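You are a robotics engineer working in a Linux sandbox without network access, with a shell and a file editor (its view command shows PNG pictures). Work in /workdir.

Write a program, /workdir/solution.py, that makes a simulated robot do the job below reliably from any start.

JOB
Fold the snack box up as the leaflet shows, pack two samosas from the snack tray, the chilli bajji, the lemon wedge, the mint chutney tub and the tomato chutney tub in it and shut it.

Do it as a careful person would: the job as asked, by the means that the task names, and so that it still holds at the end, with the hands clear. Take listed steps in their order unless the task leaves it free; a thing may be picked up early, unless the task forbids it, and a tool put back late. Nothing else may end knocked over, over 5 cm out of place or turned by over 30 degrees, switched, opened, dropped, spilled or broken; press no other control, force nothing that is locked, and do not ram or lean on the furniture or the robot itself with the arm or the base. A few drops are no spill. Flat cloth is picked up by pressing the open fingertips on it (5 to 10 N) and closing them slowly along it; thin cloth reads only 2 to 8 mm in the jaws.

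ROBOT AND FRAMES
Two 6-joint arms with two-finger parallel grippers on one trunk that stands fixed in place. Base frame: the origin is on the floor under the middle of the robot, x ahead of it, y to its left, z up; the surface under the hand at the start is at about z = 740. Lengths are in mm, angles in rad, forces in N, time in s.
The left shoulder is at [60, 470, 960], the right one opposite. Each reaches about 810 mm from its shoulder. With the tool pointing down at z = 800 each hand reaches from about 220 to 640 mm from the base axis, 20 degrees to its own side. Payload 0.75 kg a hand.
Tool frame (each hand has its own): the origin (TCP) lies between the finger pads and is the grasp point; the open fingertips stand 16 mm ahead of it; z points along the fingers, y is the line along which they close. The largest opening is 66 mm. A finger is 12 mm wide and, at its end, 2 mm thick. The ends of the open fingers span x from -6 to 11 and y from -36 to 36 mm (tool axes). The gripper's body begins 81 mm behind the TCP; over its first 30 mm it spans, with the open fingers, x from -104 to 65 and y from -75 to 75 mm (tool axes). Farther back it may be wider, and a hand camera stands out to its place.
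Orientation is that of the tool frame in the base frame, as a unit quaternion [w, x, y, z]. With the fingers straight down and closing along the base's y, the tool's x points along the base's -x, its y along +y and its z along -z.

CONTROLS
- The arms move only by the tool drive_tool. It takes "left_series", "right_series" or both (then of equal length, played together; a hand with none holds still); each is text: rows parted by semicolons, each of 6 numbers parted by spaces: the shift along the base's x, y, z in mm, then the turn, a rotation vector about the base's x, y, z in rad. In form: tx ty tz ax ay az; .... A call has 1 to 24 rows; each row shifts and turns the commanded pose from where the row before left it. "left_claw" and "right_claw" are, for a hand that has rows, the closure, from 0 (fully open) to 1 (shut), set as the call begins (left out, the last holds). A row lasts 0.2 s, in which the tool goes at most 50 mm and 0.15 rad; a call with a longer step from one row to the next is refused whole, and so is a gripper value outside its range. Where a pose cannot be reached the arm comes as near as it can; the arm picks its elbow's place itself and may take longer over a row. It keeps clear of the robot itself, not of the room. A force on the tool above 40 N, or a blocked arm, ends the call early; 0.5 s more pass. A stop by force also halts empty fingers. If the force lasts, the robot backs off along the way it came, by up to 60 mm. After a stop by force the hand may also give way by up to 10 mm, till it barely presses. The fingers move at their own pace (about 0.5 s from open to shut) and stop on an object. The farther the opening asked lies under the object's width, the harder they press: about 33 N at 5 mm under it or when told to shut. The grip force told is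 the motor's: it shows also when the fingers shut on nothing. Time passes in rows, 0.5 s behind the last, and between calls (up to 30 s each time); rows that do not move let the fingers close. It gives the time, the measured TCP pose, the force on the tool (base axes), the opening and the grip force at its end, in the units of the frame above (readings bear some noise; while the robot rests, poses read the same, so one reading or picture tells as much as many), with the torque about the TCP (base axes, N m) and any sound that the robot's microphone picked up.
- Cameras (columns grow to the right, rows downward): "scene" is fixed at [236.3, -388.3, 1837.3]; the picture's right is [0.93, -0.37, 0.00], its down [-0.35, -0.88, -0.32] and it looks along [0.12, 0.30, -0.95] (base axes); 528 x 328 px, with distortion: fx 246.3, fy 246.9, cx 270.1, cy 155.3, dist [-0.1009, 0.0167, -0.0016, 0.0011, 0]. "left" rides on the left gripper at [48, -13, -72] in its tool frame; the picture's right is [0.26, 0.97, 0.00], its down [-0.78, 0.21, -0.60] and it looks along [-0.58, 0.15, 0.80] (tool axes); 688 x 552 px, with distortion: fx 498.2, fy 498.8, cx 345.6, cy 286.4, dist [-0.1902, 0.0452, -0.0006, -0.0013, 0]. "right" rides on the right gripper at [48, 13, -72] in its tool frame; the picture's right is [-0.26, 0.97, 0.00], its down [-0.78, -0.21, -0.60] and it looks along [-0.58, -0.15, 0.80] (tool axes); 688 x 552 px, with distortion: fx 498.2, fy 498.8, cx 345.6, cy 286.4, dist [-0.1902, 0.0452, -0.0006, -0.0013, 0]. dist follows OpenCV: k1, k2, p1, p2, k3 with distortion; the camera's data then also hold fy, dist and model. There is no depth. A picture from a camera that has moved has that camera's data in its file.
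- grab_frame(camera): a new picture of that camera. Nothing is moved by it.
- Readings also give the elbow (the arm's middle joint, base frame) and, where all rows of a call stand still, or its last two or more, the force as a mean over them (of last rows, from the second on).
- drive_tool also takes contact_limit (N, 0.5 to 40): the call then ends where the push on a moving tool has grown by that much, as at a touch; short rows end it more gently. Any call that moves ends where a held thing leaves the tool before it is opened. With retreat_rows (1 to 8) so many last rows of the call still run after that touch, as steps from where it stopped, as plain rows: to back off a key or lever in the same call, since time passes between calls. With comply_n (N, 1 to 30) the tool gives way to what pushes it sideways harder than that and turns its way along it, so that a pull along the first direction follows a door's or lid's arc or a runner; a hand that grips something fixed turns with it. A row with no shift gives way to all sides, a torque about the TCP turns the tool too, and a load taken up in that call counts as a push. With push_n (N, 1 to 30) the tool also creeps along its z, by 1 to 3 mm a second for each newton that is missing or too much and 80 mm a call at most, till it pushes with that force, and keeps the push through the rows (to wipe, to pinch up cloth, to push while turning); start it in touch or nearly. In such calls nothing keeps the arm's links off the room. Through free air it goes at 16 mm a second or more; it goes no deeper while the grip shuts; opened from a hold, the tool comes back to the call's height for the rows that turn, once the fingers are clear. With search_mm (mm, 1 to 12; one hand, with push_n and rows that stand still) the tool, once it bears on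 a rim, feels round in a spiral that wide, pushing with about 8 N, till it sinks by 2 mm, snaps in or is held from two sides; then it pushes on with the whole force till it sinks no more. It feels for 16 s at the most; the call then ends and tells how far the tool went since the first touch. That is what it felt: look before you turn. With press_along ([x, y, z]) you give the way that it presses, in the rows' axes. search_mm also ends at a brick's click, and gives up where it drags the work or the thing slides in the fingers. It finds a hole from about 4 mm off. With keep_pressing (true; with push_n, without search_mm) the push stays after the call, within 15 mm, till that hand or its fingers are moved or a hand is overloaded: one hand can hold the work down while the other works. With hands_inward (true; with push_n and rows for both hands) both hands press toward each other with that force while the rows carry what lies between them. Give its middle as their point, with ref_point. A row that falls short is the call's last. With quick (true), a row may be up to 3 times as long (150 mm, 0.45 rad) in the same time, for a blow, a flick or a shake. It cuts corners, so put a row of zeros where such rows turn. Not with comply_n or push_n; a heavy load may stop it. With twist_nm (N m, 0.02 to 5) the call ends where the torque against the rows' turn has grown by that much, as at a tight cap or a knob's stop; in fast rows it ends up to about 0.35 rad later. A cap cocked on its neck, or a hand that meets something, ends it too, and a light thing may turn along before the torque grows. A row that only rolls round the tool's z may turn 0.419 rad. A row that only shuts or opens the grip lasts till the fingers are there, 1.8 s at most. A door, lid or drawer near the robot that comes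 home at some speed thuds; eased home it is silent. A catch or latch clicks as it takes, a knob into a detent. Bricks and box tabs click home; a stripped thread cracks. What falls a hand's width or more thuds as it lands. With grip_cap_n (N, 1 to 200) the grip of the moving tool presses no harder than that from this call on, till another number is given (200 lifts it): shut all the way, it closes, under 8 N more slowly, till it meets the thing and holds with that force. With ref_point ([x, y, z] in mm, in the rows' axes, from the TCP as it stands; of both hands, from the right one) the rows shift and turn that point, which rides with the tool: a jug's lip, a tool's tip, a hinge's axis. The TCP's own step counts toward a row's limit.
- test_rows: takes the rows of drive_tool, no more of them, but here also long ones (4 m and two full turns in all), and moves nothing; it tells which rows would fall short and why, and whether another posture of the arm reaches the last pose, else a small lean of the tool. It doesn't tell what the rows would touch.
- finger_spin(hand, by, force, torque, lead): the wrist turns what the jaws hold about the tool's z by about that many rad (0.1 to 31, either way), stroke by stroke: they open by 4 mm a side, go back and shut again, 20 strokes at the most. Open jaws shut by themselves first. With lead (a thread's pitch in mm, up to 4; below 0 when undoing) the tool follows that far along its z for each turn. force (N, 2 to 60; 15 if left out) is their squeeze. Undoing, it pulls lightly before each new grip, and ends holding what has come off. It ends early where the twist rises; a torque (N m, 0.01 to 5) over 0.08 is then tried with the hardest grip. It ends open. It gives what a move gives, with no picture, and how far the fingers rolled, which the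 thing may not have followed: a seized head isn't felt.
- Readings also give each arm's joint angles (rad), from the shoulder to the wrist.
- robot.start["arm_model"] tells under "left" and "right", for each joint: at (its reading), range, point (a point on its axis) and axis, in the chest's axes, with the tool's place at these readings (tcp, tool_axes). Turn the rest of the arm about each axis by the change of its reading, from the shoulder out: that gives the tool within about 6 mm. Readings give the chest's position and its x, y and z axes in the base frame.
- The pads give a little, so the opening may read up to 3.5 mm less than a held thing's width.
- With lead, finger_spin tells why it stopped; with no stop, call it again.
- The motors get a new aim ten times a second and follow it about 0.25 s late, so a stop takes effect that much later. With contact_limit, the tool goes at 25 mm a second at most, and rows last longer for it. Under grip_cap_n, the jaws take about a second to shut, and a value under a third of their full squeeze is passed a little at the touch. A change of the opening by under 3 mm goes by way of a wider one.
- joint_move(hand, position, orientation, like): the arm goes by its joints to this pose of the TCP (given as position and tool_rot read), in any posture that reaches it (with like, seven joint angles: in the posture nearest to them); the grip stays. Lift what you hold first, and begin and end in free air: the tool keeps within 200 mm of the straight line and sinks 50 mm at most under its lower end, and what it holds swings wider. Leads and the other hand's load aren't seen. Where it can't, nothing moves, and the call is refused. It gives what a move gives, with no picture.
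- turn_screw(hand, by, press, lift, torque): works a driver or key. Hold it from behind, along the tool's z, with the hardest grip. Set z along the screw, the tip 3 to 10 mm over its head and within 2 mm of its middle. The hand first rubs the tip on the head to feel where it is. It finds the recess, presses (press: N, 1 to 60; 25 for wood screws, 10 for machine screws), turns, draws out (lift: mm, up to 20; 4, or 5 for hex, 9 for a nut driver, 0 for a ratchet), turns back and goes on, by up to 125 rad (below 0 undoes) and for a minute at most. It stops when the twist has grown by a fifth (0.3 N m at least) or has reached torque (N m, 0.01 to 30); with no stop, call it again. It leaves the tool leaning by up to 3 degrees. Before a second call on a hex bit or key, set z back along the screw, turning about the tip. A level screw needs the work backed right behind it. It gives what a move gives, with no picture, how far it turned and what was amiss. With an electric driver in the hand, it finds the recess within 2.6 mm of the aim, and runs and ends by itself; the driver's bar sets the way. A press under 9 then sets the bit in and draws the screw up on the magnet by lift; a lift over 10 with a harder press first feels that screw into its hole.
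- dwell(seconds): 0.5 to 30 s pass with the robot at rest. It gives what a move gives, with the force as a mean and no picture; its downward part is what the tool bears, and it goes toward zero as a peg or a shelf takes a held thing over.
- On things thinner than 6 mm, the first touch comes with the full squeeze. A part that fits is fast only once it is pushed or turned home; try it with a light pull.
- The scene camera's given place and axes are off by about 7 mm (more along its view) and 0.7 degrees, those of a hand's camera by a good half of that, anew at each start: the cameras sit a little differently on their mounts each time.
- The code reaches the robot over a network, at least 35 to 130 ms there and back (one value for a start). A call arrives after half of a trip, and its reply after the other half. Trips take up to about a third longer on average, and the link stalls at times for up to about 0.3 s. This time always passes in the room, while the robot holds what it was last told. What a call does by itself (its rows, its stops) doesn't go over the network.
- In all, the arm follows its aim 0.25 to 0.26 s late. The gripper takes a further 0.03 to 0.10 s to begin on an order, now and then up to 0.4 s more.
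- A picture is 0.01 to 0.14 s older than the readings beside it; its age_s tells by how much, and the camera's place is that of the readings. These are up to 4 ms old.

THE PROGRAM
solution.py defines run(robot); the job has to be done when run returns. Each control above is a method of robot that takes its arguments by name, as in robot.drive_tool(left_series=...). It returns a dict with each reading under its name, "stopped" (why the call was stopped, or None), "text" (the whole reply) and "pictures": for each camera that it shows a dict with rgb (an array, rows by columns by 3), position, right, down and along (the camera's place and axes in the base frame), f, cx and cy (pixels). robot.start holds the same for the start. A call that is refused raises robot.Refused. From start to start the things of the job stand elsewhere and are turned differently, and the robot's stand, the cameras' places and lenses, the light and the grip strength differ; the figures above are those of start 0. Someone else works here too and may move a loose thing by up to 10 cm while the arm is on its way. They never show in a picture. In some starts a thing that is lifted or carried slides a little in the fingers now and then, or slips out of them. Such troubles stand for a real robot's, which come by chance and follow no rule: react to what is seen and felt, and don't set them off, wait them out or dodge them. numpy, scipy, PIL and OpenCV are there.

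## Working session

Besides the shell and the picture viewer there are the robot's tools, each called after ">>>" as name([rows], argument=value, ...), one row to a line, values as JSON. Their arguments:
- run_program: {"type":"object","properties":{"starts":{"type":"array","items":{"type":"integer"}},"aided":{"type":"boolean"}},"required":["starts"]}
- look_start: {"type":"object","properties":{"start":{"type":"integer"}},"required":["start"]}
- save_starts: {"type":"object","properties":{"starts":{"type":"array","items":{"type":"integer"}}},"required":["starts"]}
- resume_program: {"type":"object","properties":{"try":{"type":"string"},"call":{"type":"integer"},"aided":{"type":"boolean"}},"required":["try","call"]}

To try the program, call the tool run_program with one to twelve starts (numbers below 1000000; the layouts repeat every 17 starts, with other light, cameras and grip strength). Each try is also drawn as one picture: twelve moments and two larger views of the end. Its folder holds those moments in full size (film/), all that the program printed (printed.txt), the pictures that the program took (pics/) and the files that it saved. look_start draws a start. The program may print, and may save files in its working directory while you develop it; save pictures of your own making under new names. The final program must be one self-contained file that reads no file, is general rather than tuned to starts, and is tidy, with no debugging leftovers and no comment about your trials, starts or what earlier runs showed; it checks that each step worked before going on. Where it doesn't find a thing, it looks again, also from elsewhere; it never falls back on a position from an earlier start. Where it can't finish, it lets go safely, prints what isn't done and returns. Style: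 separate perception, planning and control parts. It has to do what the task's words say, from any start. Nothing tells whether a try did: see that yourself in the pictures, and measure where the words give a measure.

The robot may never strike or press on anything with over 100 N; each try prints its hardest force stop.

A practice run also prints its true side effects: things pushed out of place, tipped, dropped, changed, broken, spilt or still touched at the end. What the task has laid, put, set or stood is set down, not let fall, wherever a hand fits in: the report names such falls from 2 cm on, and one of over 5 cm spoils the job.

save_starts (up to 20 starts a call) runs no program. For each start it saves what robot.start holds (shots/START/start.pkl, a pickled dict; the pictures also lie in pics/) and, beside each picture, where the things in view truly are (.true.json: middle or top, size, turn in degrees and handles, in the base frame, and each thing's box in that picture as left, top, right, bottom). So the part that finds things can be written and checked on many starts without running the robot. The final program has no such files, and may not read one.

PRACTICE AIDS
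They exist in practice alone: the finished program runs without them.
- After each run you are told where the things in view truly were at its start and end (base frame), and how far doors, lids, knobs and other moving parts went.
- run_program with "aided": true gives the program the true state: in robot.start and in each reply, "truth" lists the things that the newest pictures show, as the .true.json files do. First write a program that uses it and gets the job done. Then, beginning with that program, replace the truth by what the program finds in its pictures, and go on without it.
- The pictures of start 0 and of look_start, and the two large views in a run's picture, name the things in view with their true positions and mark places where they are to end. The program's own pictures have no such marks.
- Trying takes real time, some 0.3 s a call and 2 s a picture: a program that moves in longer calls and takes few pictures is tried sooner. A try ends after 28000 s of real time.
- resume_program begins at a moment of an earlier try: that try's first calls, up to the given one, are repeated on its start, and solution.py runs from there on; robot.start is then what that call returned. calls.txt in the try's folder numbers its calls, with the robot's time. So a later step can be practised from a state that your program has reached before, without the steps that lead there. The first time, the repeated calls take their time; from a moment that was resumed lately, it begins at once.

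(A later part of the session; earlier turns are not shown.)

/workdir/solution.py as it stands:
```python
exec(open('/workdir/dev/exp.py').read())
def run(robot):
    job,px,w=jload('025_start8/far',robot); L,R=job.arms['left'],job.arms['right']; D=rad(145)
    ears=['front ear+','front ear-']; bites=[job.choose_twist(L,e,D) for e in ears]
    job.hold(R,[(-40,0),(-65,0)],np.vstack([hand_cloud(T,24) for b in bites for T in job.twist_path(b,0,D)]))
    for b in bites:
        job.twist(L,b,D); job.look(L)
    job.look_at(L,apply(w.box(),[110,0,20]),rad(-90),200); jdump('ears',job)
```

```bash
cd /workdir; cat src/e_job.py dev/lib.py dev/exp.py dev/dry.sh dev/last.sh dev/sh.py
```

```text
# ======================================================================================
# The job
# ======================================================================================

HOLD_FORCE = 20.0


def trace(*words):
    pass


class Job:
    def __init__(self, robot):
        self.robot = robot
        self.world = World(robot.start["pictures"]["scene"])
        self.rig = Rig(robot, self.world)
        self.arms = self.rig.arms
        self.plan = Planner(self.rig)

    # ---- who does what ---------------------------------------------------------------

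    def share_out(self):
        """Name the hands and the box's sides after the way the blank lies."""
        front_to_left = self.world.box()[1, 0] > 0
        self.front, self.back = (self.arms[h] for h in (HANDS if front_to_left else HANDS[::-1]))
        self.near, self.far = "+-" if front_to_left else "-+"
        self.toward_robot = 1 if front_to_left else -1

    def frames(self, base=None, **angles):
        """The panels' frames, were the box or some of its creases elsewhere."""
        return panel_frames(self.world.box() if base is None else base,
                            {**self.world.angles(), **angles})

    # ---- getting about ---------------------------------------------------------------

    def travel(self, arm, T, opening=None):
        stations = self.plan.route(arm, T, arm.opening if opening is None else opening)
        self.rig.play(arm.through(stations, claw=opening))
        arm.learn()

    def park(self, arm):
        self.travel(arm, frame(leaning(0.0), (330, -380 * SIDE[arm.hand], 980)))

    def view_poses(self, arm, point, bearing, height):
        """Poses, fingers about down, from which the camera sees a point toward a bearing."""
        mount = self.world.mount(arm.hand)
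        for turn in rad([0, 15, -15, 30, -30, 50, -50]):
            for lean in rad([0, 15, -15]):
                R = leaning(bearing + turn + SIDE[arm.hand] * 0.26, lean)
                sight = R @ mount[:3, :3] @ unit([0, -0.15, 1])
                eye = point + sight * height / sight[2]
                yield abs(turn) + abs(lean), placed(eye, R, mount[:3, 3])

    def look_at(self, arm, point, bearing, height=250):
        points = self.plan.everything(arm.hand)
        _, T = self.plan.best(
            self.view_poses(arm, point, bearing, height),
            lambda c: (min(self.plan.room(arm.hand, [c[1]], OPEN, points), 25) - 10) / (1 + c[0]),
            "look at the work")
        self.travel(arm, T, OPEN)
        return self.look(arm)

    def look(self, arm):
        view = arm.look()
        view.seen = self.world.see_box(view)
        trace("look", view)
        return view

    # ---- holding the box down --------------------------------------------------------

    def hold(self, arm, spots, avoid, force=HOLD_FORCE):
        """Press shut fingers on one of some spots (box frame), keeping off the other hand's way."""
        box, hand = self.world.box(), arm.hand
        card = box_cloud(self.world.frames())
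        avoid = np.vstack([avoid, self.plan.fixtures, card[card[:, 2] > TABLE_Z + 12]])

        def choices():
            for rank, spot in enumerate(spots):
                point = apply(box, np.r_[spot, CARD + 1])
                heading = np.arctan2(*(point - shoulder(hand))[1::-1])
                for turn in rad([0, 35, -35]):
                    for lean in rad([15, 28, 40]):
                        for roll in rad([0, 60, -60, 120, -120]):
                            yield (3 * rank + 10 * lean + abs(roll),
                                   placed(point, leaning(heading + turn, lean, roll)))

        cost, T = self.plan.best(
            choices(), lambda c: (min(self.plan.room(hand, [c[1]], 0, avoid), 25) - 4) / (20 + c[0]),
            "hold the box down")
        self.travel(arm, shifted(T, 25 * EZ), 0)
        arm.follow([T, T], 60, push=[np.zeros(3), -force * EZ])
        trace("hold", arm)

    def let_go(self, arm):
        T = arm.target()
        arm.follow([T, shifted(T, 30 * EZ)], 80)

    # ---- moving the box --------------------------------------------------------------

    def take_wall(self, arm, wall, alongs, places=()):
        """Pinch a standing wall from above, so that the box can be taken to some places."""
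        frames, box = self.frames(), self.world.box()
        points = np.vstack([self.plan.fixtures, self.plan.other_arm(arm.hand)])

        def score(bite):
            T = bite.pinching(frames)
            way = [drawn_back(T, 45), T] + [place @ inverse(box) @ T for place in places]
            return min(self.plan.room(arm.hand, way, 30, points, box_cloud(frames)), 25) / (1 + bite.slant ** 2)

        bite = self.plan.best((Bite(wall, along, 0.0, slant, flip, 20) for along, slant, flip
                               in product(alongs, rad([0, 20, -20]), (1, -1))), score, "take the box")
        T = bite.pinching(frames)
        self.travel(arm, drawn_back(T, 45), 30)
        arm.follow([T], 70)
        arm.grip(0)
        trace("wall", arm)

    def carry(self, arm, place, lift=0.0):
        """Take the box, which the hand has by a wall, to a place."""
        T = place @ inverse(self.world.box()) @ arm.target()
        arm.follow([shifted(T, lift * EZ)], 60)
        self.world.x[self.world.at["box"]] = [*place[:2, 3], np.arctan2(place[1, 0], place[0, 0])]
        self.world.loosen("box", [3, 3, 0.03])

    def leave_wall(self, arm):
        arm.grip(26)
        arm.follow([drawn_back(arm.target(), 45)], 90)

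    # ---- folding ---------------------------------------------------------------------

    def push_path(self, bite, start, end, kept, clear=0.0):
        """Poses and forces for pushing a flap on with the trailing finger, fingers about down."""
        poses, forces = [], []
        for angle in np.linspace(start, end, int(abs(end - start) / rad(8)) + 2):
            frames = self.frames(**{bite.name: angle})
            lean, overlap, grab = (np.interp(angle, rad([20, 50, 85]), values) for values in
                                   (rad([12, 10, 4]), (7.5, 9, 13), (4, 3, 0)))
            poses.append(bite.pushing(frames, np.pi / 2 - angle - lean, overlap, clear))
            forces.append(bite.crease(frames)[:3, :3]
                          @ [0, -grab, crease_moment(angle, kept) / (bite.width - 5)])
        return poses, forces

    def choose_push(self, name, arms, alongs, deepest):
        """The arm and the way to push a flap over from where it rests."""
        angle, card = self.world.angle(name), box_cloud(self.world.frames())

        def score(choice):
            arm, bite = choice
            poses = self.push_path(bite, angle, deepest, angle)[0]
            room = self.plan.room(arm.hand, [shifted(poses[0], 35 * EZ)] + poses[::4], OPEN,
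                                  self.plan.fixtures, card)
            return min(room, 20) / (1 + bite.slant ** 2)

        return self.plan.best(((arm, Bite(name, along, 0.0, slant, flip)) for arm, along, slant, flip in
                               product(arms, alongs, rad([0, 18, -18, 32, -32]), (1, -1))),
                              score, "push the " + name)

    def turn_path(self, bite, start, end):
        return [bite.holding(self.frames(**{bite.name: angle}))
                for angle in np.linspace(start, end, int(abs(end - start) / rad(10)) + 2)]

    def way_in(self, bite):
        frames, wide = self.frames(), bite.opening + 18
        return [drawn_back(bite.holding(frames, wide, clear), back)
                for back, clear in ((40, 7), (6, 4), (0, 0.5))]

    def choose_bite(self, name, arms, alongs, deepest):
        """The arm and the bite that fold a flap, as it stands on the table, with most room."""
        frames, angle = self.frames(), self.world.angle(name)
        card = box_cloud(frames)

        def choices():
            for along, slant, lead, flip in product(alongs, rad([0, 18, -18, 36, -36]), rad([25, 35, 45]), (1, -1)):
                for gap in range(8, int(width_of(name)) - 14, 2):
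                    bite = Bite(name, along, lead, slant, flip, gap)
                    if apply(bite.holding(frames), hand_corners(bite.opening))[:, 2].min() > TABLE_Z + 1:
                        yield from ((arm, bite) for arm in arms)
                        break

        def score(choice):
            arm, bite = choice
            entry = self.way_in(bite)[::2]
            rest = self.turn_path(bite, angle, rad(70))[::2] + self.push_path(bite, rad(70), deepest)[0][::3]
            room = min(self.plan.room(arm.hand, entry, bite.opening + 18, self.plan.fixtures, card),
                       self.plan.room(arm.hand, entry[1:] + rest, bite.opening, self.plan.fixtures))
            return min(room, 20) * (bite.width - bite.gap) / (1 + bite.lead ** 2 + bite.slant ** 2)

        return self.plan.best(choices(), score, "take hold of the " + name)

    def twist_path(self, bite, start, end):
        return [bite.pinching(self.frames(**{bite.name: angle}))
                for angle in np.linspace(start, end, int(abs(end - start) / rad(15)) + 2)]

    def choose_twist(self, arm, ear, deepest):
        """How to pinch an ear from above so that the hand can turn it all the way in."""
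        upward = np.sign(crease_frame(self.frames(), ear)[2, 0])

        def score(bite):
            poses = self.twist_path(bite, self.world.angle(ear), deepest)
            room = self.plan.room(arm.hand, [drawn_back(poses[0], 35)] + poses, 0, self.plan.fixtures)
            return min(room, 30) / (1 + 3 * np.cos(bite.slant) ** 2)

        return self.plan.best((Bite(ear, 6 * upward, 0.0, -slant * upward, flip, 33) for slant, flip
                               in product(rad([90, 78, 102]), (1, -1))), score, "turn the " + ear)

    def twist(self, arm, bite, deepest):
        ear = bite.name
        poses = self.twist_path(bite, self.world.angle(ear), deepest)
        self.travel(arm, drawn_back(poses[0], 35), 24)
        arm.follow(poses[:1], 70)
        arm.grip(0)
        arm.follow(poses, 120)
        trace("turned", arm)
        trace("look", arm.look())
        self.robot.dwell(seconds=7)
        kept = kept_angle(deepest)
        arm.follow(self.twist_path(bite, deepest, kept), 120)
        arm.grip(24)
        arm.follow([drawn_back(arm.target(), 35)], 90)
        self.world.assume(ear, kept, rad(6))
import glob,pickle,json,sys,os
for _f in sorted(glob.glob('/workdir/src/[a-e]_*.py')): exec(compile(open(_f).read(),_f,'exec'))
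np.set_printoptions(precision=2,suppress=True,linewidth=200)
def overlay(view):
    im=(255*(view.rgb/255.)**0.7).astype(np.uint8).copy(); e=getattr(view,'edges',None)
    if e is not None:
        for p,a,c,cl in zip(e['uv'],view.agree,e['on_card'],e['clear']):
            if cl: cv2.circle(im,tuple(np.round(p*16).astype(int)),16 if view.camera!='scene' else 6,((0,255,255) if a else (255,0,255)) if c else ((0,200,0) if a else (255,0,0)),-1,cv2.LINE_AA,4)
    return im
def sheet(ims,cols,path='/workdir/v/a.png',scale=1):
    ims=[cv2.resize(i,None,fx=scale,fy=scale,interpolation=cv2.INTER_AREA) if scale!=1 else i for i in ims]
    H=max(i.shape[0] for i in ims);W=max(i.shape[1] for i in ims); S=np.zeros((H*-(-len(ims)//cols),W*cols,3),np.uint8)
    for k,i in enumerate(ims): S[k//cols*H:k//cols*H+i.shape[0],k%cols*W:k%cols*W+i.shape[1]]=i
    cv2.imwrite(path,S[:,:,::-1])
import time
SHORT=lambda n:n.replace('snack box ','').replace('right ','R').replace('left ','L').replace(' wall','').replace(' ','')
class Proxy:
    "logs calls; keeps the newest truth"
    def __init__(s,robot,n=0): s.r=robot; s.start=robot.start; s.Refused=robot.Refused; s.n=n; s.truth={}; s.f=open('dbg.txt','w'); s.last=robot.start; s.take(robot.start); s.t0=time.time()
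    def take(s,r):
        t=r.get('truth'); t=t['things'] if isinstance(t,dict) else (t or []); s.fresh=[]
        for k in t:
            n=k['name']; n=n+'2' if n in s.fresh else n
            s.truth[n]=k; s.fresh.append(n)
    def __getattr__(s,m):
        if m.startswith('__'): raise AttributeError(m)
        def f(**kw):
            r=getattr(s.r,m)(**kw); s.n+=1; s.take(r)
            if 't' in r: s.last=r
            for l in r['text'].split('\n'):
                if l and not l.startswith(('left_','right_','t:','chest','taken')) and 'allow' not in l: s.log('   !',l[:230])
            return r
        return f
    def log(s,*a): print('[%d]'%s.n,*a,file=s.f,flush=True)
    def state(s):
        b=s.truth.get('snack box',{})
        return ('box %s %s tilt %s | '%(b.get('centre'),b.get('yaw'),b.get('tilt')))+' '.join('%s=%.1f'%(SHORT(n),s.truth[n]['now']) for n in s.fresh if 'now' in s.truth[n] and abs(s.truth[n]['now'])>0.15)
def truebox(px):
    b=px.truth['snack box']; return vec(*b['centre'][:2],rad(b['yaw']-90))
def save(name,view): cv2.imwrite(name+'.jpg',overlay(view)[:,:,::-1])
def tool_axes(z,y):
    z=unit(z); y=unit(np.asarray(y,float)-z*(z@y)); return np.array([np.cross(y,z),y,z]).T
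def at(p,R,off=TIP): return frame(R,np.asarray(p,float)-R@off)

def dump(name,px,rig,**extra):
    pickle.dump((px.n,rig.world.__dict__,{h:{k:v for k,v in a.__dict__.items() if k not in('rig','world')} for h,a in rig.arms.items()},extra),open(name+'.pkl','wb')); px.log('checkpoint',name)
def load(path,robot):
    d=pickle.load(open('/workdir/runs/'+path+'.pkl','rb')); n,wd,ad=d[:3]; px=Proxy(robot,n); w=World.__new__(World); w.__dict__=wd
    rig=Rig.__new__(Rig); rig.robot=px; rig.world=w; rig.arms={}
    for h in ad: a=rig.arms[h]=Arm.__new__(Arm); a.__dict__=dict(ad[h],rig=rig,world=w)
    return px,w,rig
def where(px,a,tag,off=TIP):
    Bi=inverse(a.world.box()); p=apply(Bi@a.pose(),off); px.log(tag,a.hand[0],'tip',p.round(1),'err',(p-apply(Bi@a.target(),off)).round(1),'turn',np.degrees(Bi[:3,:3]@step_between(a.target(),a.pose())[1]).round(1),'ex',(Bi[:3,:3]@a.exerted()).round(1),'w',a.opening,'sq',getattr(a,'squeeze',0))
def snap(px,a,name,fit=False):
    v=a.look()
    if fit: a.world.see_box(v)
    save(name,v); px.log(name,px.state()); return v
def fly(a,T,claw=None):
    a.rig.play(a.through([a.world.readings_for(a.hand,T)],claw=claw)); a.learn()
def up(T,d): return frame(T[:3,:3],T[:3,3]+[0,0,d])
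def back(T,d): return frame(T[:3,:3],T[:3,3]-T[:3,2]*d)
def fork(C,W,s,lead,lean,flip,opening=None):
    "C: crease frame (x axis, y out, z normal; origin mid-thickness). returns pose, opening"
    z=-vec(0,np.cos(lead),np.sin(lead)); n=vec(0,-np.sin(lead),np.cos(lead))
    w=max((W-s)*(np.sin(lead)-0.098*np.cos(lead))+CARD*np.cos(lead),CARD)
    R=rot(n*lean)@tool_axes(z,n*flip)
    return C@at(vec(0,s,CARD/2)-n*w/2+n*((opening or w)-w)/2,R),w
def crease(F,name,along):
    p=PANELS[name]; return F[name]@frame(np.array([p.axis,p.out,EZ]).T,p.pivot+p.axis*along)

class Dry:
    "offline stand-in: checks reach and keep-out only"
    Refused=Exception
    def __init__(s): s.start={'text':'','t':0}; s.rows=0
    def dwell(s,**k): return {'text':''}
def dry():
    global snap,dump,where
    snap=lambda *a,**k:None; dump=lambda *a,**k:None; where=lambda *a,**k:None
    Proxy.log=lambda s,*a:print(*a); Arm.learn=lambda s:None; Job.look=lambda s,a:None
    def play(rig,*moves,**o):
        for m in moves:
            a=m.arm
            if m.claw is not None: a.opening=m.claw
            Ts=[a.world.tool(a.hand,q) for q in m.states[:,:6]]; Q=m.states[:,:6]
            lim=np.minimum(Q-Q_LOW,Q_HIGH-Q).min(0); body=min(body_clearance(forward(a.hand,q),a.opening) for q in Q); low=min(apply(T,hand_corners(a.opening))[:,2].min() for T in Ts)-740
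            import inspect; ln=[f.lineno for f in inspect.stack() if f.function=='run'][0]
            print('line',ln,a.hand[0],'rows %d'%m.cost[-1],'q',Q[-1],'body %.0f low %.0f'%(body,low),'<<<< LIMIT' if lim.min()<0 else '','<<<< BODY' if body<4 else '','<<<< TABLE' if low<-1 else '')
            a.goal=a.q=Q[-1]; a.push=m.states[-1,6:]
    Rig.play=play
    os.chdir('/tmp'); run(Dry())
exec(open('/workdir/dev/lib.py').read())
def truth_now(px):
    return px.state()
def setup(job,px):
    global trace
    job.count=0
    def trace(tag,o=None,*more):
        w=job.world
        if isinstance(o,View):
            job.count+=1; name='%03d'%px.n; save(name,o); s=getattr(o,'seen',{})
            if 'snack box' in px.truth and not hasattr(job,'offset'): job.offset=w.box()@inverse(frame(rot_z(truebox(px)[2]),[*truebox(px)[:2],740]))
            d=''
            if 'snack box' in px.fresh:
                t=truebox(px); E=inverse(job.offset@frame(rot_z(t[2]),[*t[:2],740]))@w.box(); d='err %s %.1f'%(E[:2,3].round(1),np.degrees(np.arctan2(E[1,0],E[0,0])))
            px.log(tag,o.camera,name,np.sum(list(s.values()),0),d,'|',' '.join('%s=%.1f'%(n.replace(' ',''),np.degrees(a)) for n,a in w.angles().items() if abs(a)>.02),'|',px.state(),*more)
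        elif isinstance(o,Arm): where(px,o,tag)
        else: px.log(tag,o,*more)
def jdump(name,job):
    extra={k:v for k,v in job.__dict__.items() if k not in('robot','world','rig','arms','plan','front','back')}; extra['fixtures']=job.plan.fixtures
    dump(name,job.robot,job.rig,**extra)
def jload(path,robot):
    px,w,rig=load(path,robot); d=pickle.load(open('/workdir/runs/'+path+'.pkl','rb')); extra=d[3] if len(d)>3 else {}
    job=Job.__new__(Job); job.robot=px; job.world=w; job.rig=rig; job.arms=rig.arms; job.plan=Planner(rig); job.plan.fixtures=extra.pop('fixtures',job.plan.fixtures); job.__dict__.update(extra); job.share_out(); setup(job,px)
    return job,px,w
cd /workdir; python3 -c "exec(open('solution.py').read()); dry()" 2>&1 | tail -${1:-50}
#!/bin/bash
# show the newest run's log
d=$(ls -d /workdir/runs/* | tail -1); echo $d; cut -c1-${2:-220} $d/dbg.txt | tail -${1:-60}; tail -5 $d/printed.txt
import sys,glob,cv2,numpy as np,os
# sh.py [run] cols scale names...
a=sys.argv[1:]
d=sorted(glob.glob('/workdir/runs/*'))[-1]
if not a[0].isdigit(): d=glob.glob('/workdir/runs/'+a.pop(0)[1:]+'*')[0]
cols=int(a[0]); sc=float(a[1]); ims=[]
for n in a[2:]:
    for f in sorted(glob.glob(d+'/'+n+('' if '.' in n else '.jpg'))):
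        i=cv2.resize(cv2.imread(f),None,fx=sc,fy=sc,interpolation=cv2.INTER_AREA if sc<1 else cv2.INTER_CUBIC); cv2.putText(i,os.path.basename(f)[:-4],(4,16),0,.55,(0,255,255),1,cv2.LINE_AA); ims.append(i)
H=max(i.shape[0] for i in ims);W=max(i.shape[1] for i in ims); S=np.zeros((H*-(-len(ims)//cols),W*cols,3),np.uint8)
for k,i in enumerate(ims): S[k//cols*H:k//cols*H+i.shape[0],k%cols*W:k%cols*W+i.shape[1]]=i
cv2.imwrite('/workdir/v/a.png',S); print(S.shape)
```

```bash
cd /workdir; sed -i 's/Job.look=lambda s,a:None/Job.look=lambda s,a:None; Arm.look=lambda s:None/' dev/lib.py; dev/dry.sh; ls start0/pics; ls runs/025_start8 runs/025_start8/film
```

```text
line 5 r rows 10 q [0.88 0.73 1.42 0.21 0.76 1.24] body 125 low 28   
line 5 r rows 8 q [0.88 0.78 1.42 0.22 0.71 1.22] body 125 low 3   
line 7 l rows 30 q [ 1.03  0.27  2.09 -0.16  0.65  2.79] body 33 low 64   
line 7 l rows 2 q [ 1.02  0.37  2.09 -0.19  0.55  2.81] body 18 low 29   
line 7 l rows 0 q [ 1.02  0.37  2.09 -0.19  0.55  2.81] body 18 low 30   
line 7 l rows 22 q [ 1.06  0.52  1.79 -0.16  0.71  0.17] body 18 low 30   
look None
line 7 l rows 8 q [ 0.98  0.47  1.87 -0.16  0.66  1.12] body 29 low 33   
line 7 l rows 0 q [ 0.98  0.47  1.87 -0.16  0.66  1.12] body 51 low 35   
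line 7 l rows 1 q [ 0.99  0.39  1.87 -0.14  0.75  1.11] body 51 low 35   
line 7 l rows 15 q [ 0.59  0.94  0.87  0.12  1.45 -1.05] body 53 low 62   
line 7 l rows 2 q [ 0.59  0.96  0.95  0.12  1.34 -1.05] body 246 low 28   
line 7 l rows 0 q [ 0.59  0.96  0.95  0.12  1.34 -1.05] body 246 low 30   
line 7 l rows 21 q [0.69 1.05 0.77 0.14 1.43 1.58] body 223 low 30   
look None
line 7 l rows 8 q [0.66 0.92 1.01 0.14 1.32 0.52] body 224 low 34   
line 7 l rows 0 q [0.66 0.92 1.01 0.14 1.32 0.52] body 224 low 37   
line 7 l rows 1 q [0.66 0.9  0.94 0.13 1.42 0.52] body 224 low 37   
line 8 l rows 14 q [ 0.71  0.3   1.76  0.01  1.01 -1.14] body 123 low 71   
000_left.json
000_left.png
000_right.json
000_right.png
000_scene.json
000_scene.png
runs/025_start8:
128.jpg
a0.jpg
calls.txt
dbg.txt
far.pkl
film
film.png
p0.jpg
p1.jpg
p2.jpg
p3.jpg
p4.jpg
p5.jpg
p6.jpg
pics
printed.txt
q0.jpg
q1.jpg
q2.jpg
q3.jpg
q4.jpg
q5.jpg
q6.jpg
solution.py

runs/025_start8/film:
00_101s.png
01_117s.png
02_123s.png
03_155s.png
04_166s.png
05_188s.png
06_202s.png
07_227s.png
08_243s.png
09_314s.png
10_345s.png
11_367s.png
```

View /workdir/start0/pics/000_scene.png

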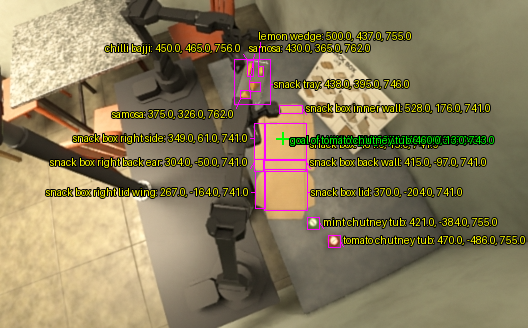

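>>> resume_program(try="025_start8", call=128, aided=true)

```text
start 8: the program ran to its end; ended at 437 s after 27 calls; force stops 0; side effects: snack box is still touched; picture: runs/026_start8/film.png
truly, at the start (base frame, mm): snack box middle [422.0, 31.0, 741.0], turned 177.0 degrees; samosa middle [569.0, 425.0, 762.0], turned 92.0 degrees; snack box inside top [422.0, 29.0, 743.0], turned 177.0 degrees; samosa middle [505.0, 446.0, 762.0], turned 152.0 degrees; chilli bajji middle [412.0, 405.0, 756.0], turned -178.0 degrees; lemon wedge middle [405.0, 462.0, 755.0], turned -168.0 degrees; mint chutney tub middle [642.0, -427.0, 755.0], turned 151.0 degrees; tomato chutney tub middle [315.0, -388.0, 755.0], turned 179.0 degrees; snack box right back ear middle [295.0, -83.0, 741.0], turned to 0.0 degrees (shut 90.0, open 0.0); snack box back wall middle [415.0, -90.0, 741.0], turned to -0.0 degrees (shut 90.0, open 0.0); snack box right lid wing middle [298.0, -203.0, 741.0], turned to 0.0 degrees (shut 90.0, open 0.0); snack box lid middle [409.0, -205.0, 741.0], turned to 0.0 degrees (shut 90.0, open 0.0); snack box right side middle [301.0, 37.0, 741.0], turned to 0.0 degrees (shut 90.0, open 0.0); snack box left back ear middle [536.0, -96.0, 741.0], turned to 0.0 degrees (shut 90.0, open 0.0); snack box left lid wing middle [520.0, -214.0, 741.0], turned to 0.0 degrees (shut 90.0, open 0.0); snack box left side middle [542.0, 24.0, 741.0], turned to 0.0 degrees (shut 90.0, open 0.0)
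truly, at the end (base frame, mm): snack box middle [383.0, 30.0, 741.0], turned 178.0 degrees; samosa middle [569.0, 425.0, 762.0], turned 92.0 degrees; snack box inside top [383.0, 29.0, 743.0], turned 178.0 degrees; samosa middle [505.0, 446.0, 762.0], turned 152.0 degrees; chilli bajji middle [412.0, 405.0, 756.0], turned -178.0 degrees; lemon wedge middle [405.0, 462.0, 755.0], turned -168.0 degrees; mint chutney tub middle [642.0, -427.0, 755.0], turned 151.0 degrees; tomato chutney tub middle [315.0, -388.0, 755.0], turned 179.0 degrees; snack box back wall middle [380.0, -90.0, 741.0], turned to 0.1 degrees (shut 90.0, open 0.0); snack box left back ear middle [482.0, -93.0, 765.0], turned to -0.6 degrees (shut 90.0, open 0.0); snack box right back ear middle [277.0, -87.0, 765.0], turned to -6.1 degrees (shut 90.0, open 0.0); snack box left side middle [485.0, 27.0, 765.0], turned to 77.3 degrees (shut 90.0, open 0.0); snack box right side middle [283.0, 33.0, 765.0], turned to 81.1 degrees (shut 90.0, open 0.0); snack box inner wall middle [388.0, 205.0, 742.0], turned to -0.0 degrees (shut 90.0, open 0.0); snack box wall top middle [387.0, 178.0, 742.0], turned to -0.0 degrees (shut 90.0, open 0.0); snack box right front ear middle [314.0, 128.0, 770.0], turned to 85.3 degrees (shut 90.0, open 0.0)
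truly, parts that move: snack box right back ear turns from 90 (shut) to 0 (open) degrees: 0 at the start, -6.3 to 0 on the way, -6.1 at the end; snack box back wall turns from 90 (shut) to 0 (open) degrees: -0 at the start, -0 to 0.2 on the way, 0.1 at the end; snack box right lid wing turns from 90 (shut) to 0 (open) degrees: 0 at the start, 0 to 0 on the way, 0 at the end; snack box lid turns from 90 (shut) to 0 (open) degrees: 0 at the start, -0.1 to 0 on the way, -0.1 at the end; snack box right side turns from 90 (shut) to 0 (open) degrees: 0 at the start, 0 to 84.1 on the way, 81.1 at the end; snack box left back ear turns from 90 (shut) to 0 (open) degrees: 0 at the start, -0.6 to 0.2 on the way, -0.6 at the end; snack box left lid wing turns from 90 (shut) to 0 (open) degrees: 0 at the start, 0 to 1.3 on the way, 1.1 at the end; snack box left side turns from 90 (shut) to 0 (open) degrees: 0 at the start, 0 to 134.4 on the way, 77.3 at the end
```

```bash
cd /workdir; dev/last.sh 40 330; ls runs/026_start8
```

```text
/workdir/runs/026_start8
[130] hold r tip [-65.3   1.8   2.7] err [-0.3  1.8 -1.2] turn [-0.4  0.1  0.7] ex [ -1.2   0.7 -17.7] w 0.0 sq 25.5
[136] turned l tip [61.4 81.4 34. ] err [-4.9 -0.5  0.2] turn [-0.3  0.8  0.1] ex [3.3 1.5 2.5] w 2.4 sq 32.8
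[137] look left 137 0.0 err [-0.6 -3.1] 0.5 | side+=82.3 frontear+=-6.5 backear+=-5.7 side-=77.7 | box [384.0, 31.0, 741.0] 178.0 tilt 0 | Rfrontear=144.1 Rside=79.1 Lbackear=-0.6 Rbackear=-6.1 Lside=80.0
[142] look left 142 [45 37] err [-0.8 -2.7] 0.4 | side+=82.4 frontear+=86.4 backear+=-5.7 side-=77.8 | box [384.0, 31.0, 741.0] 178.0 tilt 0 | Rfrontear=85.4 Lbackear=-0.6 Rbackear=-6.1 Rside=81.1 Lside=79.9
[147] turned l tip [ 59.2 -78.9  33.9] err [-7.   5.6 -0.9] turn [-0.2  0.6 -1. ] ex [3.4 1.4 3.3] w 1.9 sq 32.8
[148] look left 148 0.0 err [-0.8 -3.7] 0.4 | side+=82.4 frontear+=86.4 backear+=-5.7 side-=77.8 | box [383.0, 31.0, 741.0] 178.0 tilt 0 | Lfrontear=142.9 Lside=77.7 Lbackear=-0.6 Rbackear=-6.1 Rside=81.1
[153] look left 153 [26 20] err [-0.2 -3.9] 0.3 | side+=82.4 frontear+=86.4 backear+=-5.7 side-=77.7 frontear-=86.4 | box [383.0, 30.0, 741.0] 178.0 tilt 0 | Lfrontear=84.6 Lbackear=-0.6 Rbackear=-6.1 Lside=77.3 Rside=81.1
[155] look left 155 [109  63] err [-0.3 -3.6] 0.4 | side+=82.4 frontear+=89.6 backear+=-6.0 side-=77.1 frontear-=88.2 | box [383.0, 30.0, 741.0] 178.0 tilt 0 | Lbackear=-0.6 Rbackear=-6.1 Lside=77.3 Rside=81.1 Rfrontear=85.3
[155] checkpoint ears
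137.jpg
142.jpg
148.jpg
153.jpg
155.jpg
calls.txt
dbg.txt
ears.pkl
film
film.png
pics
printed.txt
solution.py
```

View /workdir/runs/026_start8/film.png

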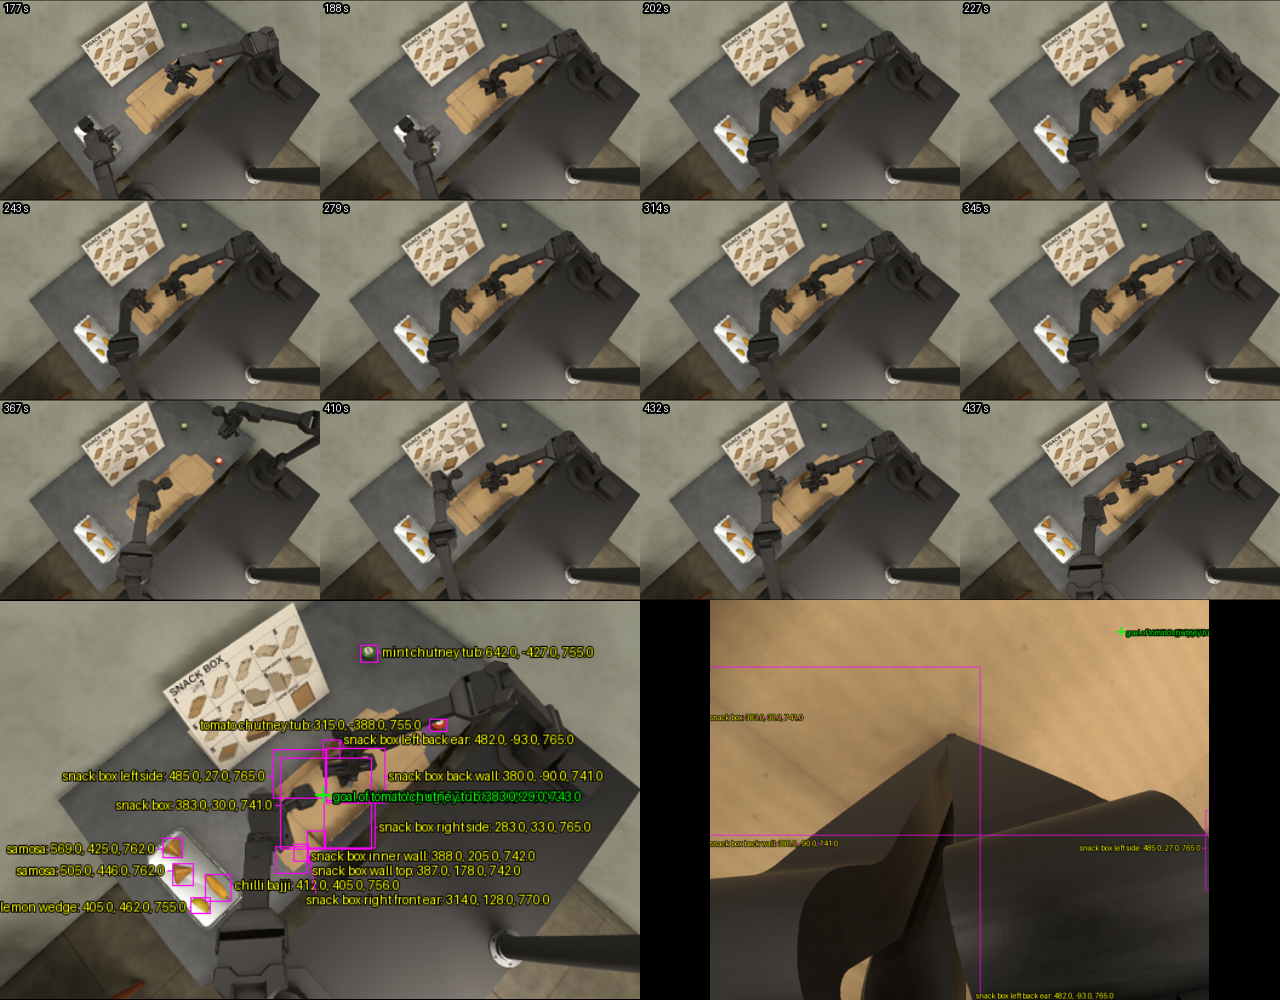

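```bash
cd /workdir; python3 dev/sh.py 3 0.6 137 142 148 153 155
```

```text
(662, 1239, 3)
```

View /workdir/v/a.png

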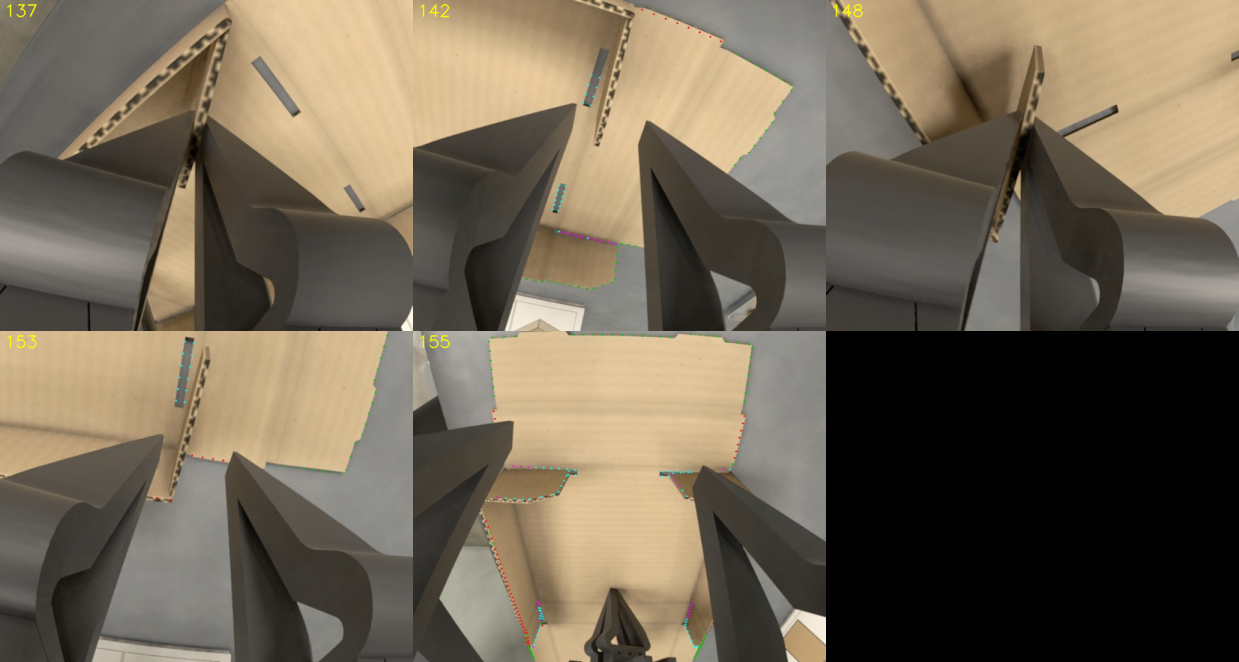

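```bash
cd /workdir; for r in 015 016 017 018 020 022; do echo "== $r"; cat runs/${r}_start8/solution.py | tail -n +2; done | cut -c1-260; grep -h . runs/017_start8/dbg.txt | cut -c1-200 | head -30
```

```text
== 015
def run(robot):
    px,w,A=load('013_start8/cal',robot); L,R=A['left'],A['right']; B=w.box()
    H=B@at([50,-10,CARD+3],leaning(-170,38,0)); fly(L,frame(H[:3,:3],H[:3,3]+[0,0,50]),claw=66); H2=frame(H[:3,:3],H[:3,3]+[0,0,15]); L.follow([H2]); L.learn()
    L.follow([H,H],30,push=[(0,0,0),(0,0,-27)]); where(px,L,'hold')
    off=vec(3.5,33,16); Fb=lambda *f:B[:3,:3]@vec(*f)
    for rep,(lx,ly,N,top,sp) in enumerate([(.2,0,9,14,25),(.2,0,9,25,25),(.2,0,14,25,25),(.2,.08,14,40,25)]):
        Rt=tool_axes([lx,ly,-1],[0,1,0]); P=lambda y,z:B@at([-10,y,z],Rt,off)
        if rep==0: fly(R,P(155,70),claw=66); R.follow([P(153,15)]); R.learn(); snap(px,R,'s0',True); B=w.box()
        R.follow([P(150,10),P(147,.5)],25); where(px,R,'down',off)
        R.follow([P(144,0),P(144,0)],20,push=[(0,0,0),Fb(0,-N,-2)]); where(px,R,'in',off)
        y0=apply(inverse(B)@R.pose(),off)[1]
        ph=rad(np.linspace(0,top,6)); R.follow([P(y0-48.3+48.3*np.cos(a),1+48.3*np.sin(a)) for a in ph],sp,push=[Fb(0,-N*np.cos(a)-2*np.sin(a),-N*np.sin(a)+2*np.cos(a)) for a in ph]); where(px,R,'lift',off); snap(px,R,'s%d'%rep)
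        px.dwell(seconds=3); snap(px,R,'t%d'%rep)
        T=R.pose(); R.follow([T],30); R.follow([frame(T[:3,:3],T[:3,3]+[0,0,8]),P(158,30)],30); snap(px,R,'u%d'%rep); R.learn()
    px.dwell(seconds=10); snap(px,R,'u9'); where(px,L,'hold')
== 016
def run(robot):
    px,w,A=load('013_start8/cal',robot); L,R=A['left'],A['right']; B=w.box()
    H=B@at([50,-10,CARD+3],leaning(-170,38,0)); fly(L,frame(H[:3,:3],H[:3,3]+[0,0,50]),claw=66); H2=frame(H[:3,:3],H[:3,3]+[0,0,15]); L.follow([H2]); L.learn()
    L.follow([H,H],30,push=[(0,0,0),(0,0,-27)]); where(px,L,'hold')
    off=vec(3.5,33,16); Fb=lambda *f:B[:3,:3]@vec(*f)
    for rep,(lx,ly,N,top,sp) in enumerate([(.2,-.1,9,12,25),(.2,-.1,9,25,25),(.1,-.1,13,25,25),(.1,-.1,13,40,25)]):
        Rt=tool_axes([lx,ly,-1],[0,1,0]); P=lambda y,z:B@at([-10,y,z],Rt,off)
        if rep==0: fly(R,P(155,70),claw=66); R.follow([P(153,15)]); R.learn(); snap(px,R,'s0',True); B=w.box()
        R.follow([P(150,10),P(148,.5)],25); where(px,R,'down',off)
        R.follow([P(144,0),P(144,0)],20,push=[(0,0,0),Fb(0,-N,-2)]); where(px,R,'in',off)
        y0=apply(inverse(B)@R.pose(),off)[1]
        ph=rad(np.linspace(0,top,6)); R.follow([P(y0-48.3+48.3*np.cos(a),1+48.3*np.sin(a)) for a in ph],sp,push=[Fb(0,-N*np.cos(a)-2*np.sin(a),-N*np.sin(a)+2*np.cos(a)) for a in ph]); where(px,R,'lift',off); snap(px,R,'s%d'%rep)
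        px.dwell(seconds=3); snap(px,R,'t%d'%rep)
        T=R.pose(); R.follow([T],30); R.follow([frame(T[:3,:3],T[:3,3]+[0,0,8]),P(158,30)],30); snap(px,R,'u%d'%rep); R.learn()
    px.dwell(seconds=10); snap(px,R,'u9'); where(px,L,'hold')
== 017
def run(robot):
    px,w,A=load('013_start8/cal',robot); L,R=A['left'],A['right']; out=[]
    c=vec(400,150,1090); eye=vec(330,-230,1110)
    al=unit(c-eye); rt=unit(np.cross(al,EZ))
    C=frame(np.array([-rt,np.cross(al,-rt),al]).T,eye); T=C@inverse(w.mount('right')); px.log(np.degrees(w.readings_for('right',T)))
    fly(R,T)
    for k,rl in enumerate([-100,-55,-10,35,80,125]):
        fly(L,frame(leaning(rl,0),c-[0,0,90]),claw=66); v=R.look(); out.append((v.rgb,v.lens,inverse(w.camera(v))@L.pose())); save('g%d'%k,v)
    pickle.dump([(a,b.__dict__,c) for a,b,c in out],open('g.pkl','wb'))
== 018
def run(robot):
    px,w,A=load('013_start8/cal',robot); L,R=A['left'],A['right']; B=w.box()
    Rh=tool_axes([-.7,-.2,-1],[0,1,.15]); H=B@at([25,-112,CARD+3],Rh); px.log(np.degrees(w.readings_for('left',H)))
    fly(L,frame(H[:3,:3],H[:3,3]+[0,0,50]),claw=0); H2=frame(H[:3,:3],H[:3,3]+[0,0,15]); L.follow([H2]); L.learn()
    L.follow([H,H],30,push=[(0,0,0),(0,0,-24)]); where(px,L,'hold')
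    off=vec(3.5,33,16); Fb=lambda *f:B[:3,:3]@vec(*f); N=5; r=241.5
    def P(y,z,a=0): return B@at([0,y,z],rot(-EX*(0-a*.8))@tool_axes([.2,-.12,-1],[0,1,0]),off)
    arc=lambda a:P(-96.6+r*np.cos(a),1+r*np.sin(a),a); F=lambda a:Fb(0,-N*np.cos(a)-1*np.sin(a),-N*np.sin(a)+1*np.cos(a))
    fly(R,P(155,70),claw=66); R.follow([P(153,15)]); R.learn(); snap(px,R,'s0',True); B=w.box()
    R.follow([P(150,10),P(148,.5)],25); where(px,R,'down',off)
    R.follow([P(144,0),P(144,0)],20,push=[(0,0,0),Fb(0,-N,-2)]); where(px,R,'in',off); dump('in',px,w,A)
    a0=0
    for k,top in enumerate([5,10,20,30,40,30,20,10,3]):
        ph=rad(np.linspace(a0,top,4)); a0=top; R.follow([arc(a) for a in ph],30,push=[F(a) for a in ph]); where(px,R,'lift%d'%top,off); snap(px,L,'s%d'%(k+1))
        if R.lag()@Fb(0,1,0)>15: break
    T=R.pose(); R.follow([T],30); R.follow([P(158,apply(inverse(B)@T,off)[2]),P(165,60)],30); snap(px,L,'u0'); snap(px,R,'u1')
    L.follow([H2,frame(H[:3,:3],H[:3,3]+[0,0,70])],40); snap(px,L,'u2'); px.dwell(seconds=20); snap(px,L,'u3'); dump('far',px,w,A)
== 020
def fork(C,W,s,lead,lean,flip):
    "C: crease frame (x axis, y out, z normal; origin mid-thickness). returns pose, opening"
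    z=-vec(0,np.cos(lead),np.sin(lead)); n=vec(0,-np.sin(lead),np.cos(lead))
    w=max((W-s)*(np.sin(lead)-0.098*np.cos(lead))+CARD*np.cos(lead),CARD)
    R=rot(n*lean)@tool_axes(z,n*flip)
    return C@at(vec(0,s,CARD/2)-n*w/2,R),w
def crease(F,name,along):
    p=PANELS[name]; return F[name]@frame(np.array([p.axis,p.out,EZ]).T,p.pivot+p.axis*along)
def run(robot):
    px,w,rig=load('018_start8/in',robot); L,R=rig.arms['left'],rig.arms['right']; B=w.box()
    off=vec(3.5,33,16); Fb=lambda *f:B[:3,:3]@vec(*f); N=9; r=241.5
    def P(y,z,a=0,x=0): return B@at([x,y,z],rot(EX*a)@tool_axes([.2,-.12,-1],[0,1,0]),off)
    arc=lambda a:P(-96.6+r*np.cos(a),1+r*np.sin(a),0); F=lambda a:Fb(0,-N*np.cos(a)-2*np.sin(a),-N*np.sin(a)+2*np.cos(a))
    R.follow([P(144,0)],20,push=Fb(0,-N,-2)); a0=0
    for k,top in enumerate([20,37]):
        ph=rad(np.linspace(a0,top,6)); a0=top; R.follow([arc(a) for a in ph],40,push=[F(a) for a in ph]); where(px,R,'lift%d'%top,off); snap(px,L,'s%d'%(k+1))
    ph=rad(np.linspace(a0,a0-16,4)); R.follow([arc(a) for a in ph],40,push=[F(a)*k for a,k in zip(ph,[1,.8,.6,.3])]); a=ph[-1]; snap(px,L,'t0')
    R.follow([P(-96.6+(r+25)*np.cos(a),(r+25)*np.sin(a))],30); snap(px,L,'t1'); dump('up',px,rig)
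    th=rad(px.truth['snack box left side']['now'])
    base=B@turned_about(PANELS['side-'].pivot,EX*th); C=crease(panel_frames(base,{}),'side+',0)
    lead=rad(25); T,op=fork(C,48.3,8,lead,rad(15),-1); px.log(op,w.readings_for('right',T),R.q,T[:3,:3])
    R.follow([up(R.target(),70),back(T,70)],100,claw=op+20); R.learn(); R.follow([T],50); where(px,R,'in'); snap(px,R,'f0'); R.grip(op-1); snap(px,R,'f1'); dump('fork',px,rig)
== 022
def run(robot):
    px,w,rig=load('020_start8/up',robot); L,R=rig.arms['left'],rig.arms['right']; B=w.box()
    Fb=lambda *f:B[:3,:3]@vec(*f); X=-45; psi=rad(15)
    def C(tilt,bend=0): return crease(panel_frames(B@turned_about(PANELS['side-'].pivot,EX*rad(tilt)),{'side+':rad(bend)}),'side+',X)
    T,op=fork(C(25),48.3,8,rad(20),psi,-1); off=vec(3.5,33,16)
    def S(tilt,under,depth,lean,psi):
        p=apply(C(tilt),[0,48.3-under,-CARD/2-depth]); return at(p,fork(C(0),48,8,rad(90-lean),rad(psi),-1)[0][:3,:3],off)
    A=up(S(0,-6,0,19,0),2.5)
    R.follow([up(R.target(),20),up(A,50)],120,claw=66); R.learn(); R.follow([A],50); R.learn(); where(px,R,'out',off); snap(px,R,'a0')
    R.follow([up(S(0,3.5,0,22,0),1.5)],30,push=Fb(0,-2,0)); where(px,R,'under',off); snap(px,R,'a1')
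    R.follow([S(8,6,6,29,0),S(20,15,8,42,5),S(30,25,5,45,15),S(36,28,3,45,15)],60,push=[Fb(0,-2,1),Fb(0,-2,2),Fb(0,-2,2),Fb(0,-2,2)]); where(px,R,'top',off); snap(px,R,'a2')
    R.follow([fork(C(25),48.3,8,rad(20),psi,-1,66)[0]],50,push=Fb(0,-.4,.8)); snap(px,R,'a3')
    R.follow([fork(C(25),48.3,8,rad(20),psi,-1,40)[0]],50,push=Fb(0,-.4,.8),claw=40)
    R.follow([T],50,push=Fb(0,-.4,.8),claw=op-1); where(px,R,'fork'); snap(px,R,'a4')
    L.follow([L.target()],50); L.follow([up(L.target(),60)],80); fly(L,frame(leaning(0,0),[330,330,950])); snap(px,R,'a5'); dump('fork',px,rig)
    G=lambda tilt,a,o=None:fork(C(tilt,a-tilt),48.3,8,rad(20),psi,-1,o)[0]; dn=vec(0,0,-4)
    R.follow([G(15,35),G(7,48),G(0,60)],50,push=[dn*.3,dn*.6,dn]); where(px,R,'60'); snap(px,R,'b0')
    a0=60
    for k,a in enumerate([80,98,112]):
        R.follow([G(0,b) for b in np.linspace(a0,a,5)],40,push=dn); where(px,R,'at%d'%a); snap(px,R,'b%d'%(k+1))
        R.follow([G(0,b) for b in np.linspace(a,a-20,4)],40,push=dn*.5); a0=a-20
        R.grip(op+20); snap(px,R,'c%d'%(k+1)); 
        if k<2: R.grip(op-1)
    R.follow([back(R.target(),80)],80); px.dwell(seconds=30); snap(px,R,'d'); dump('near',px,rig)
[20] [ 33.53  -9.08 105.63  42.95  50.75 -80.21]
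```

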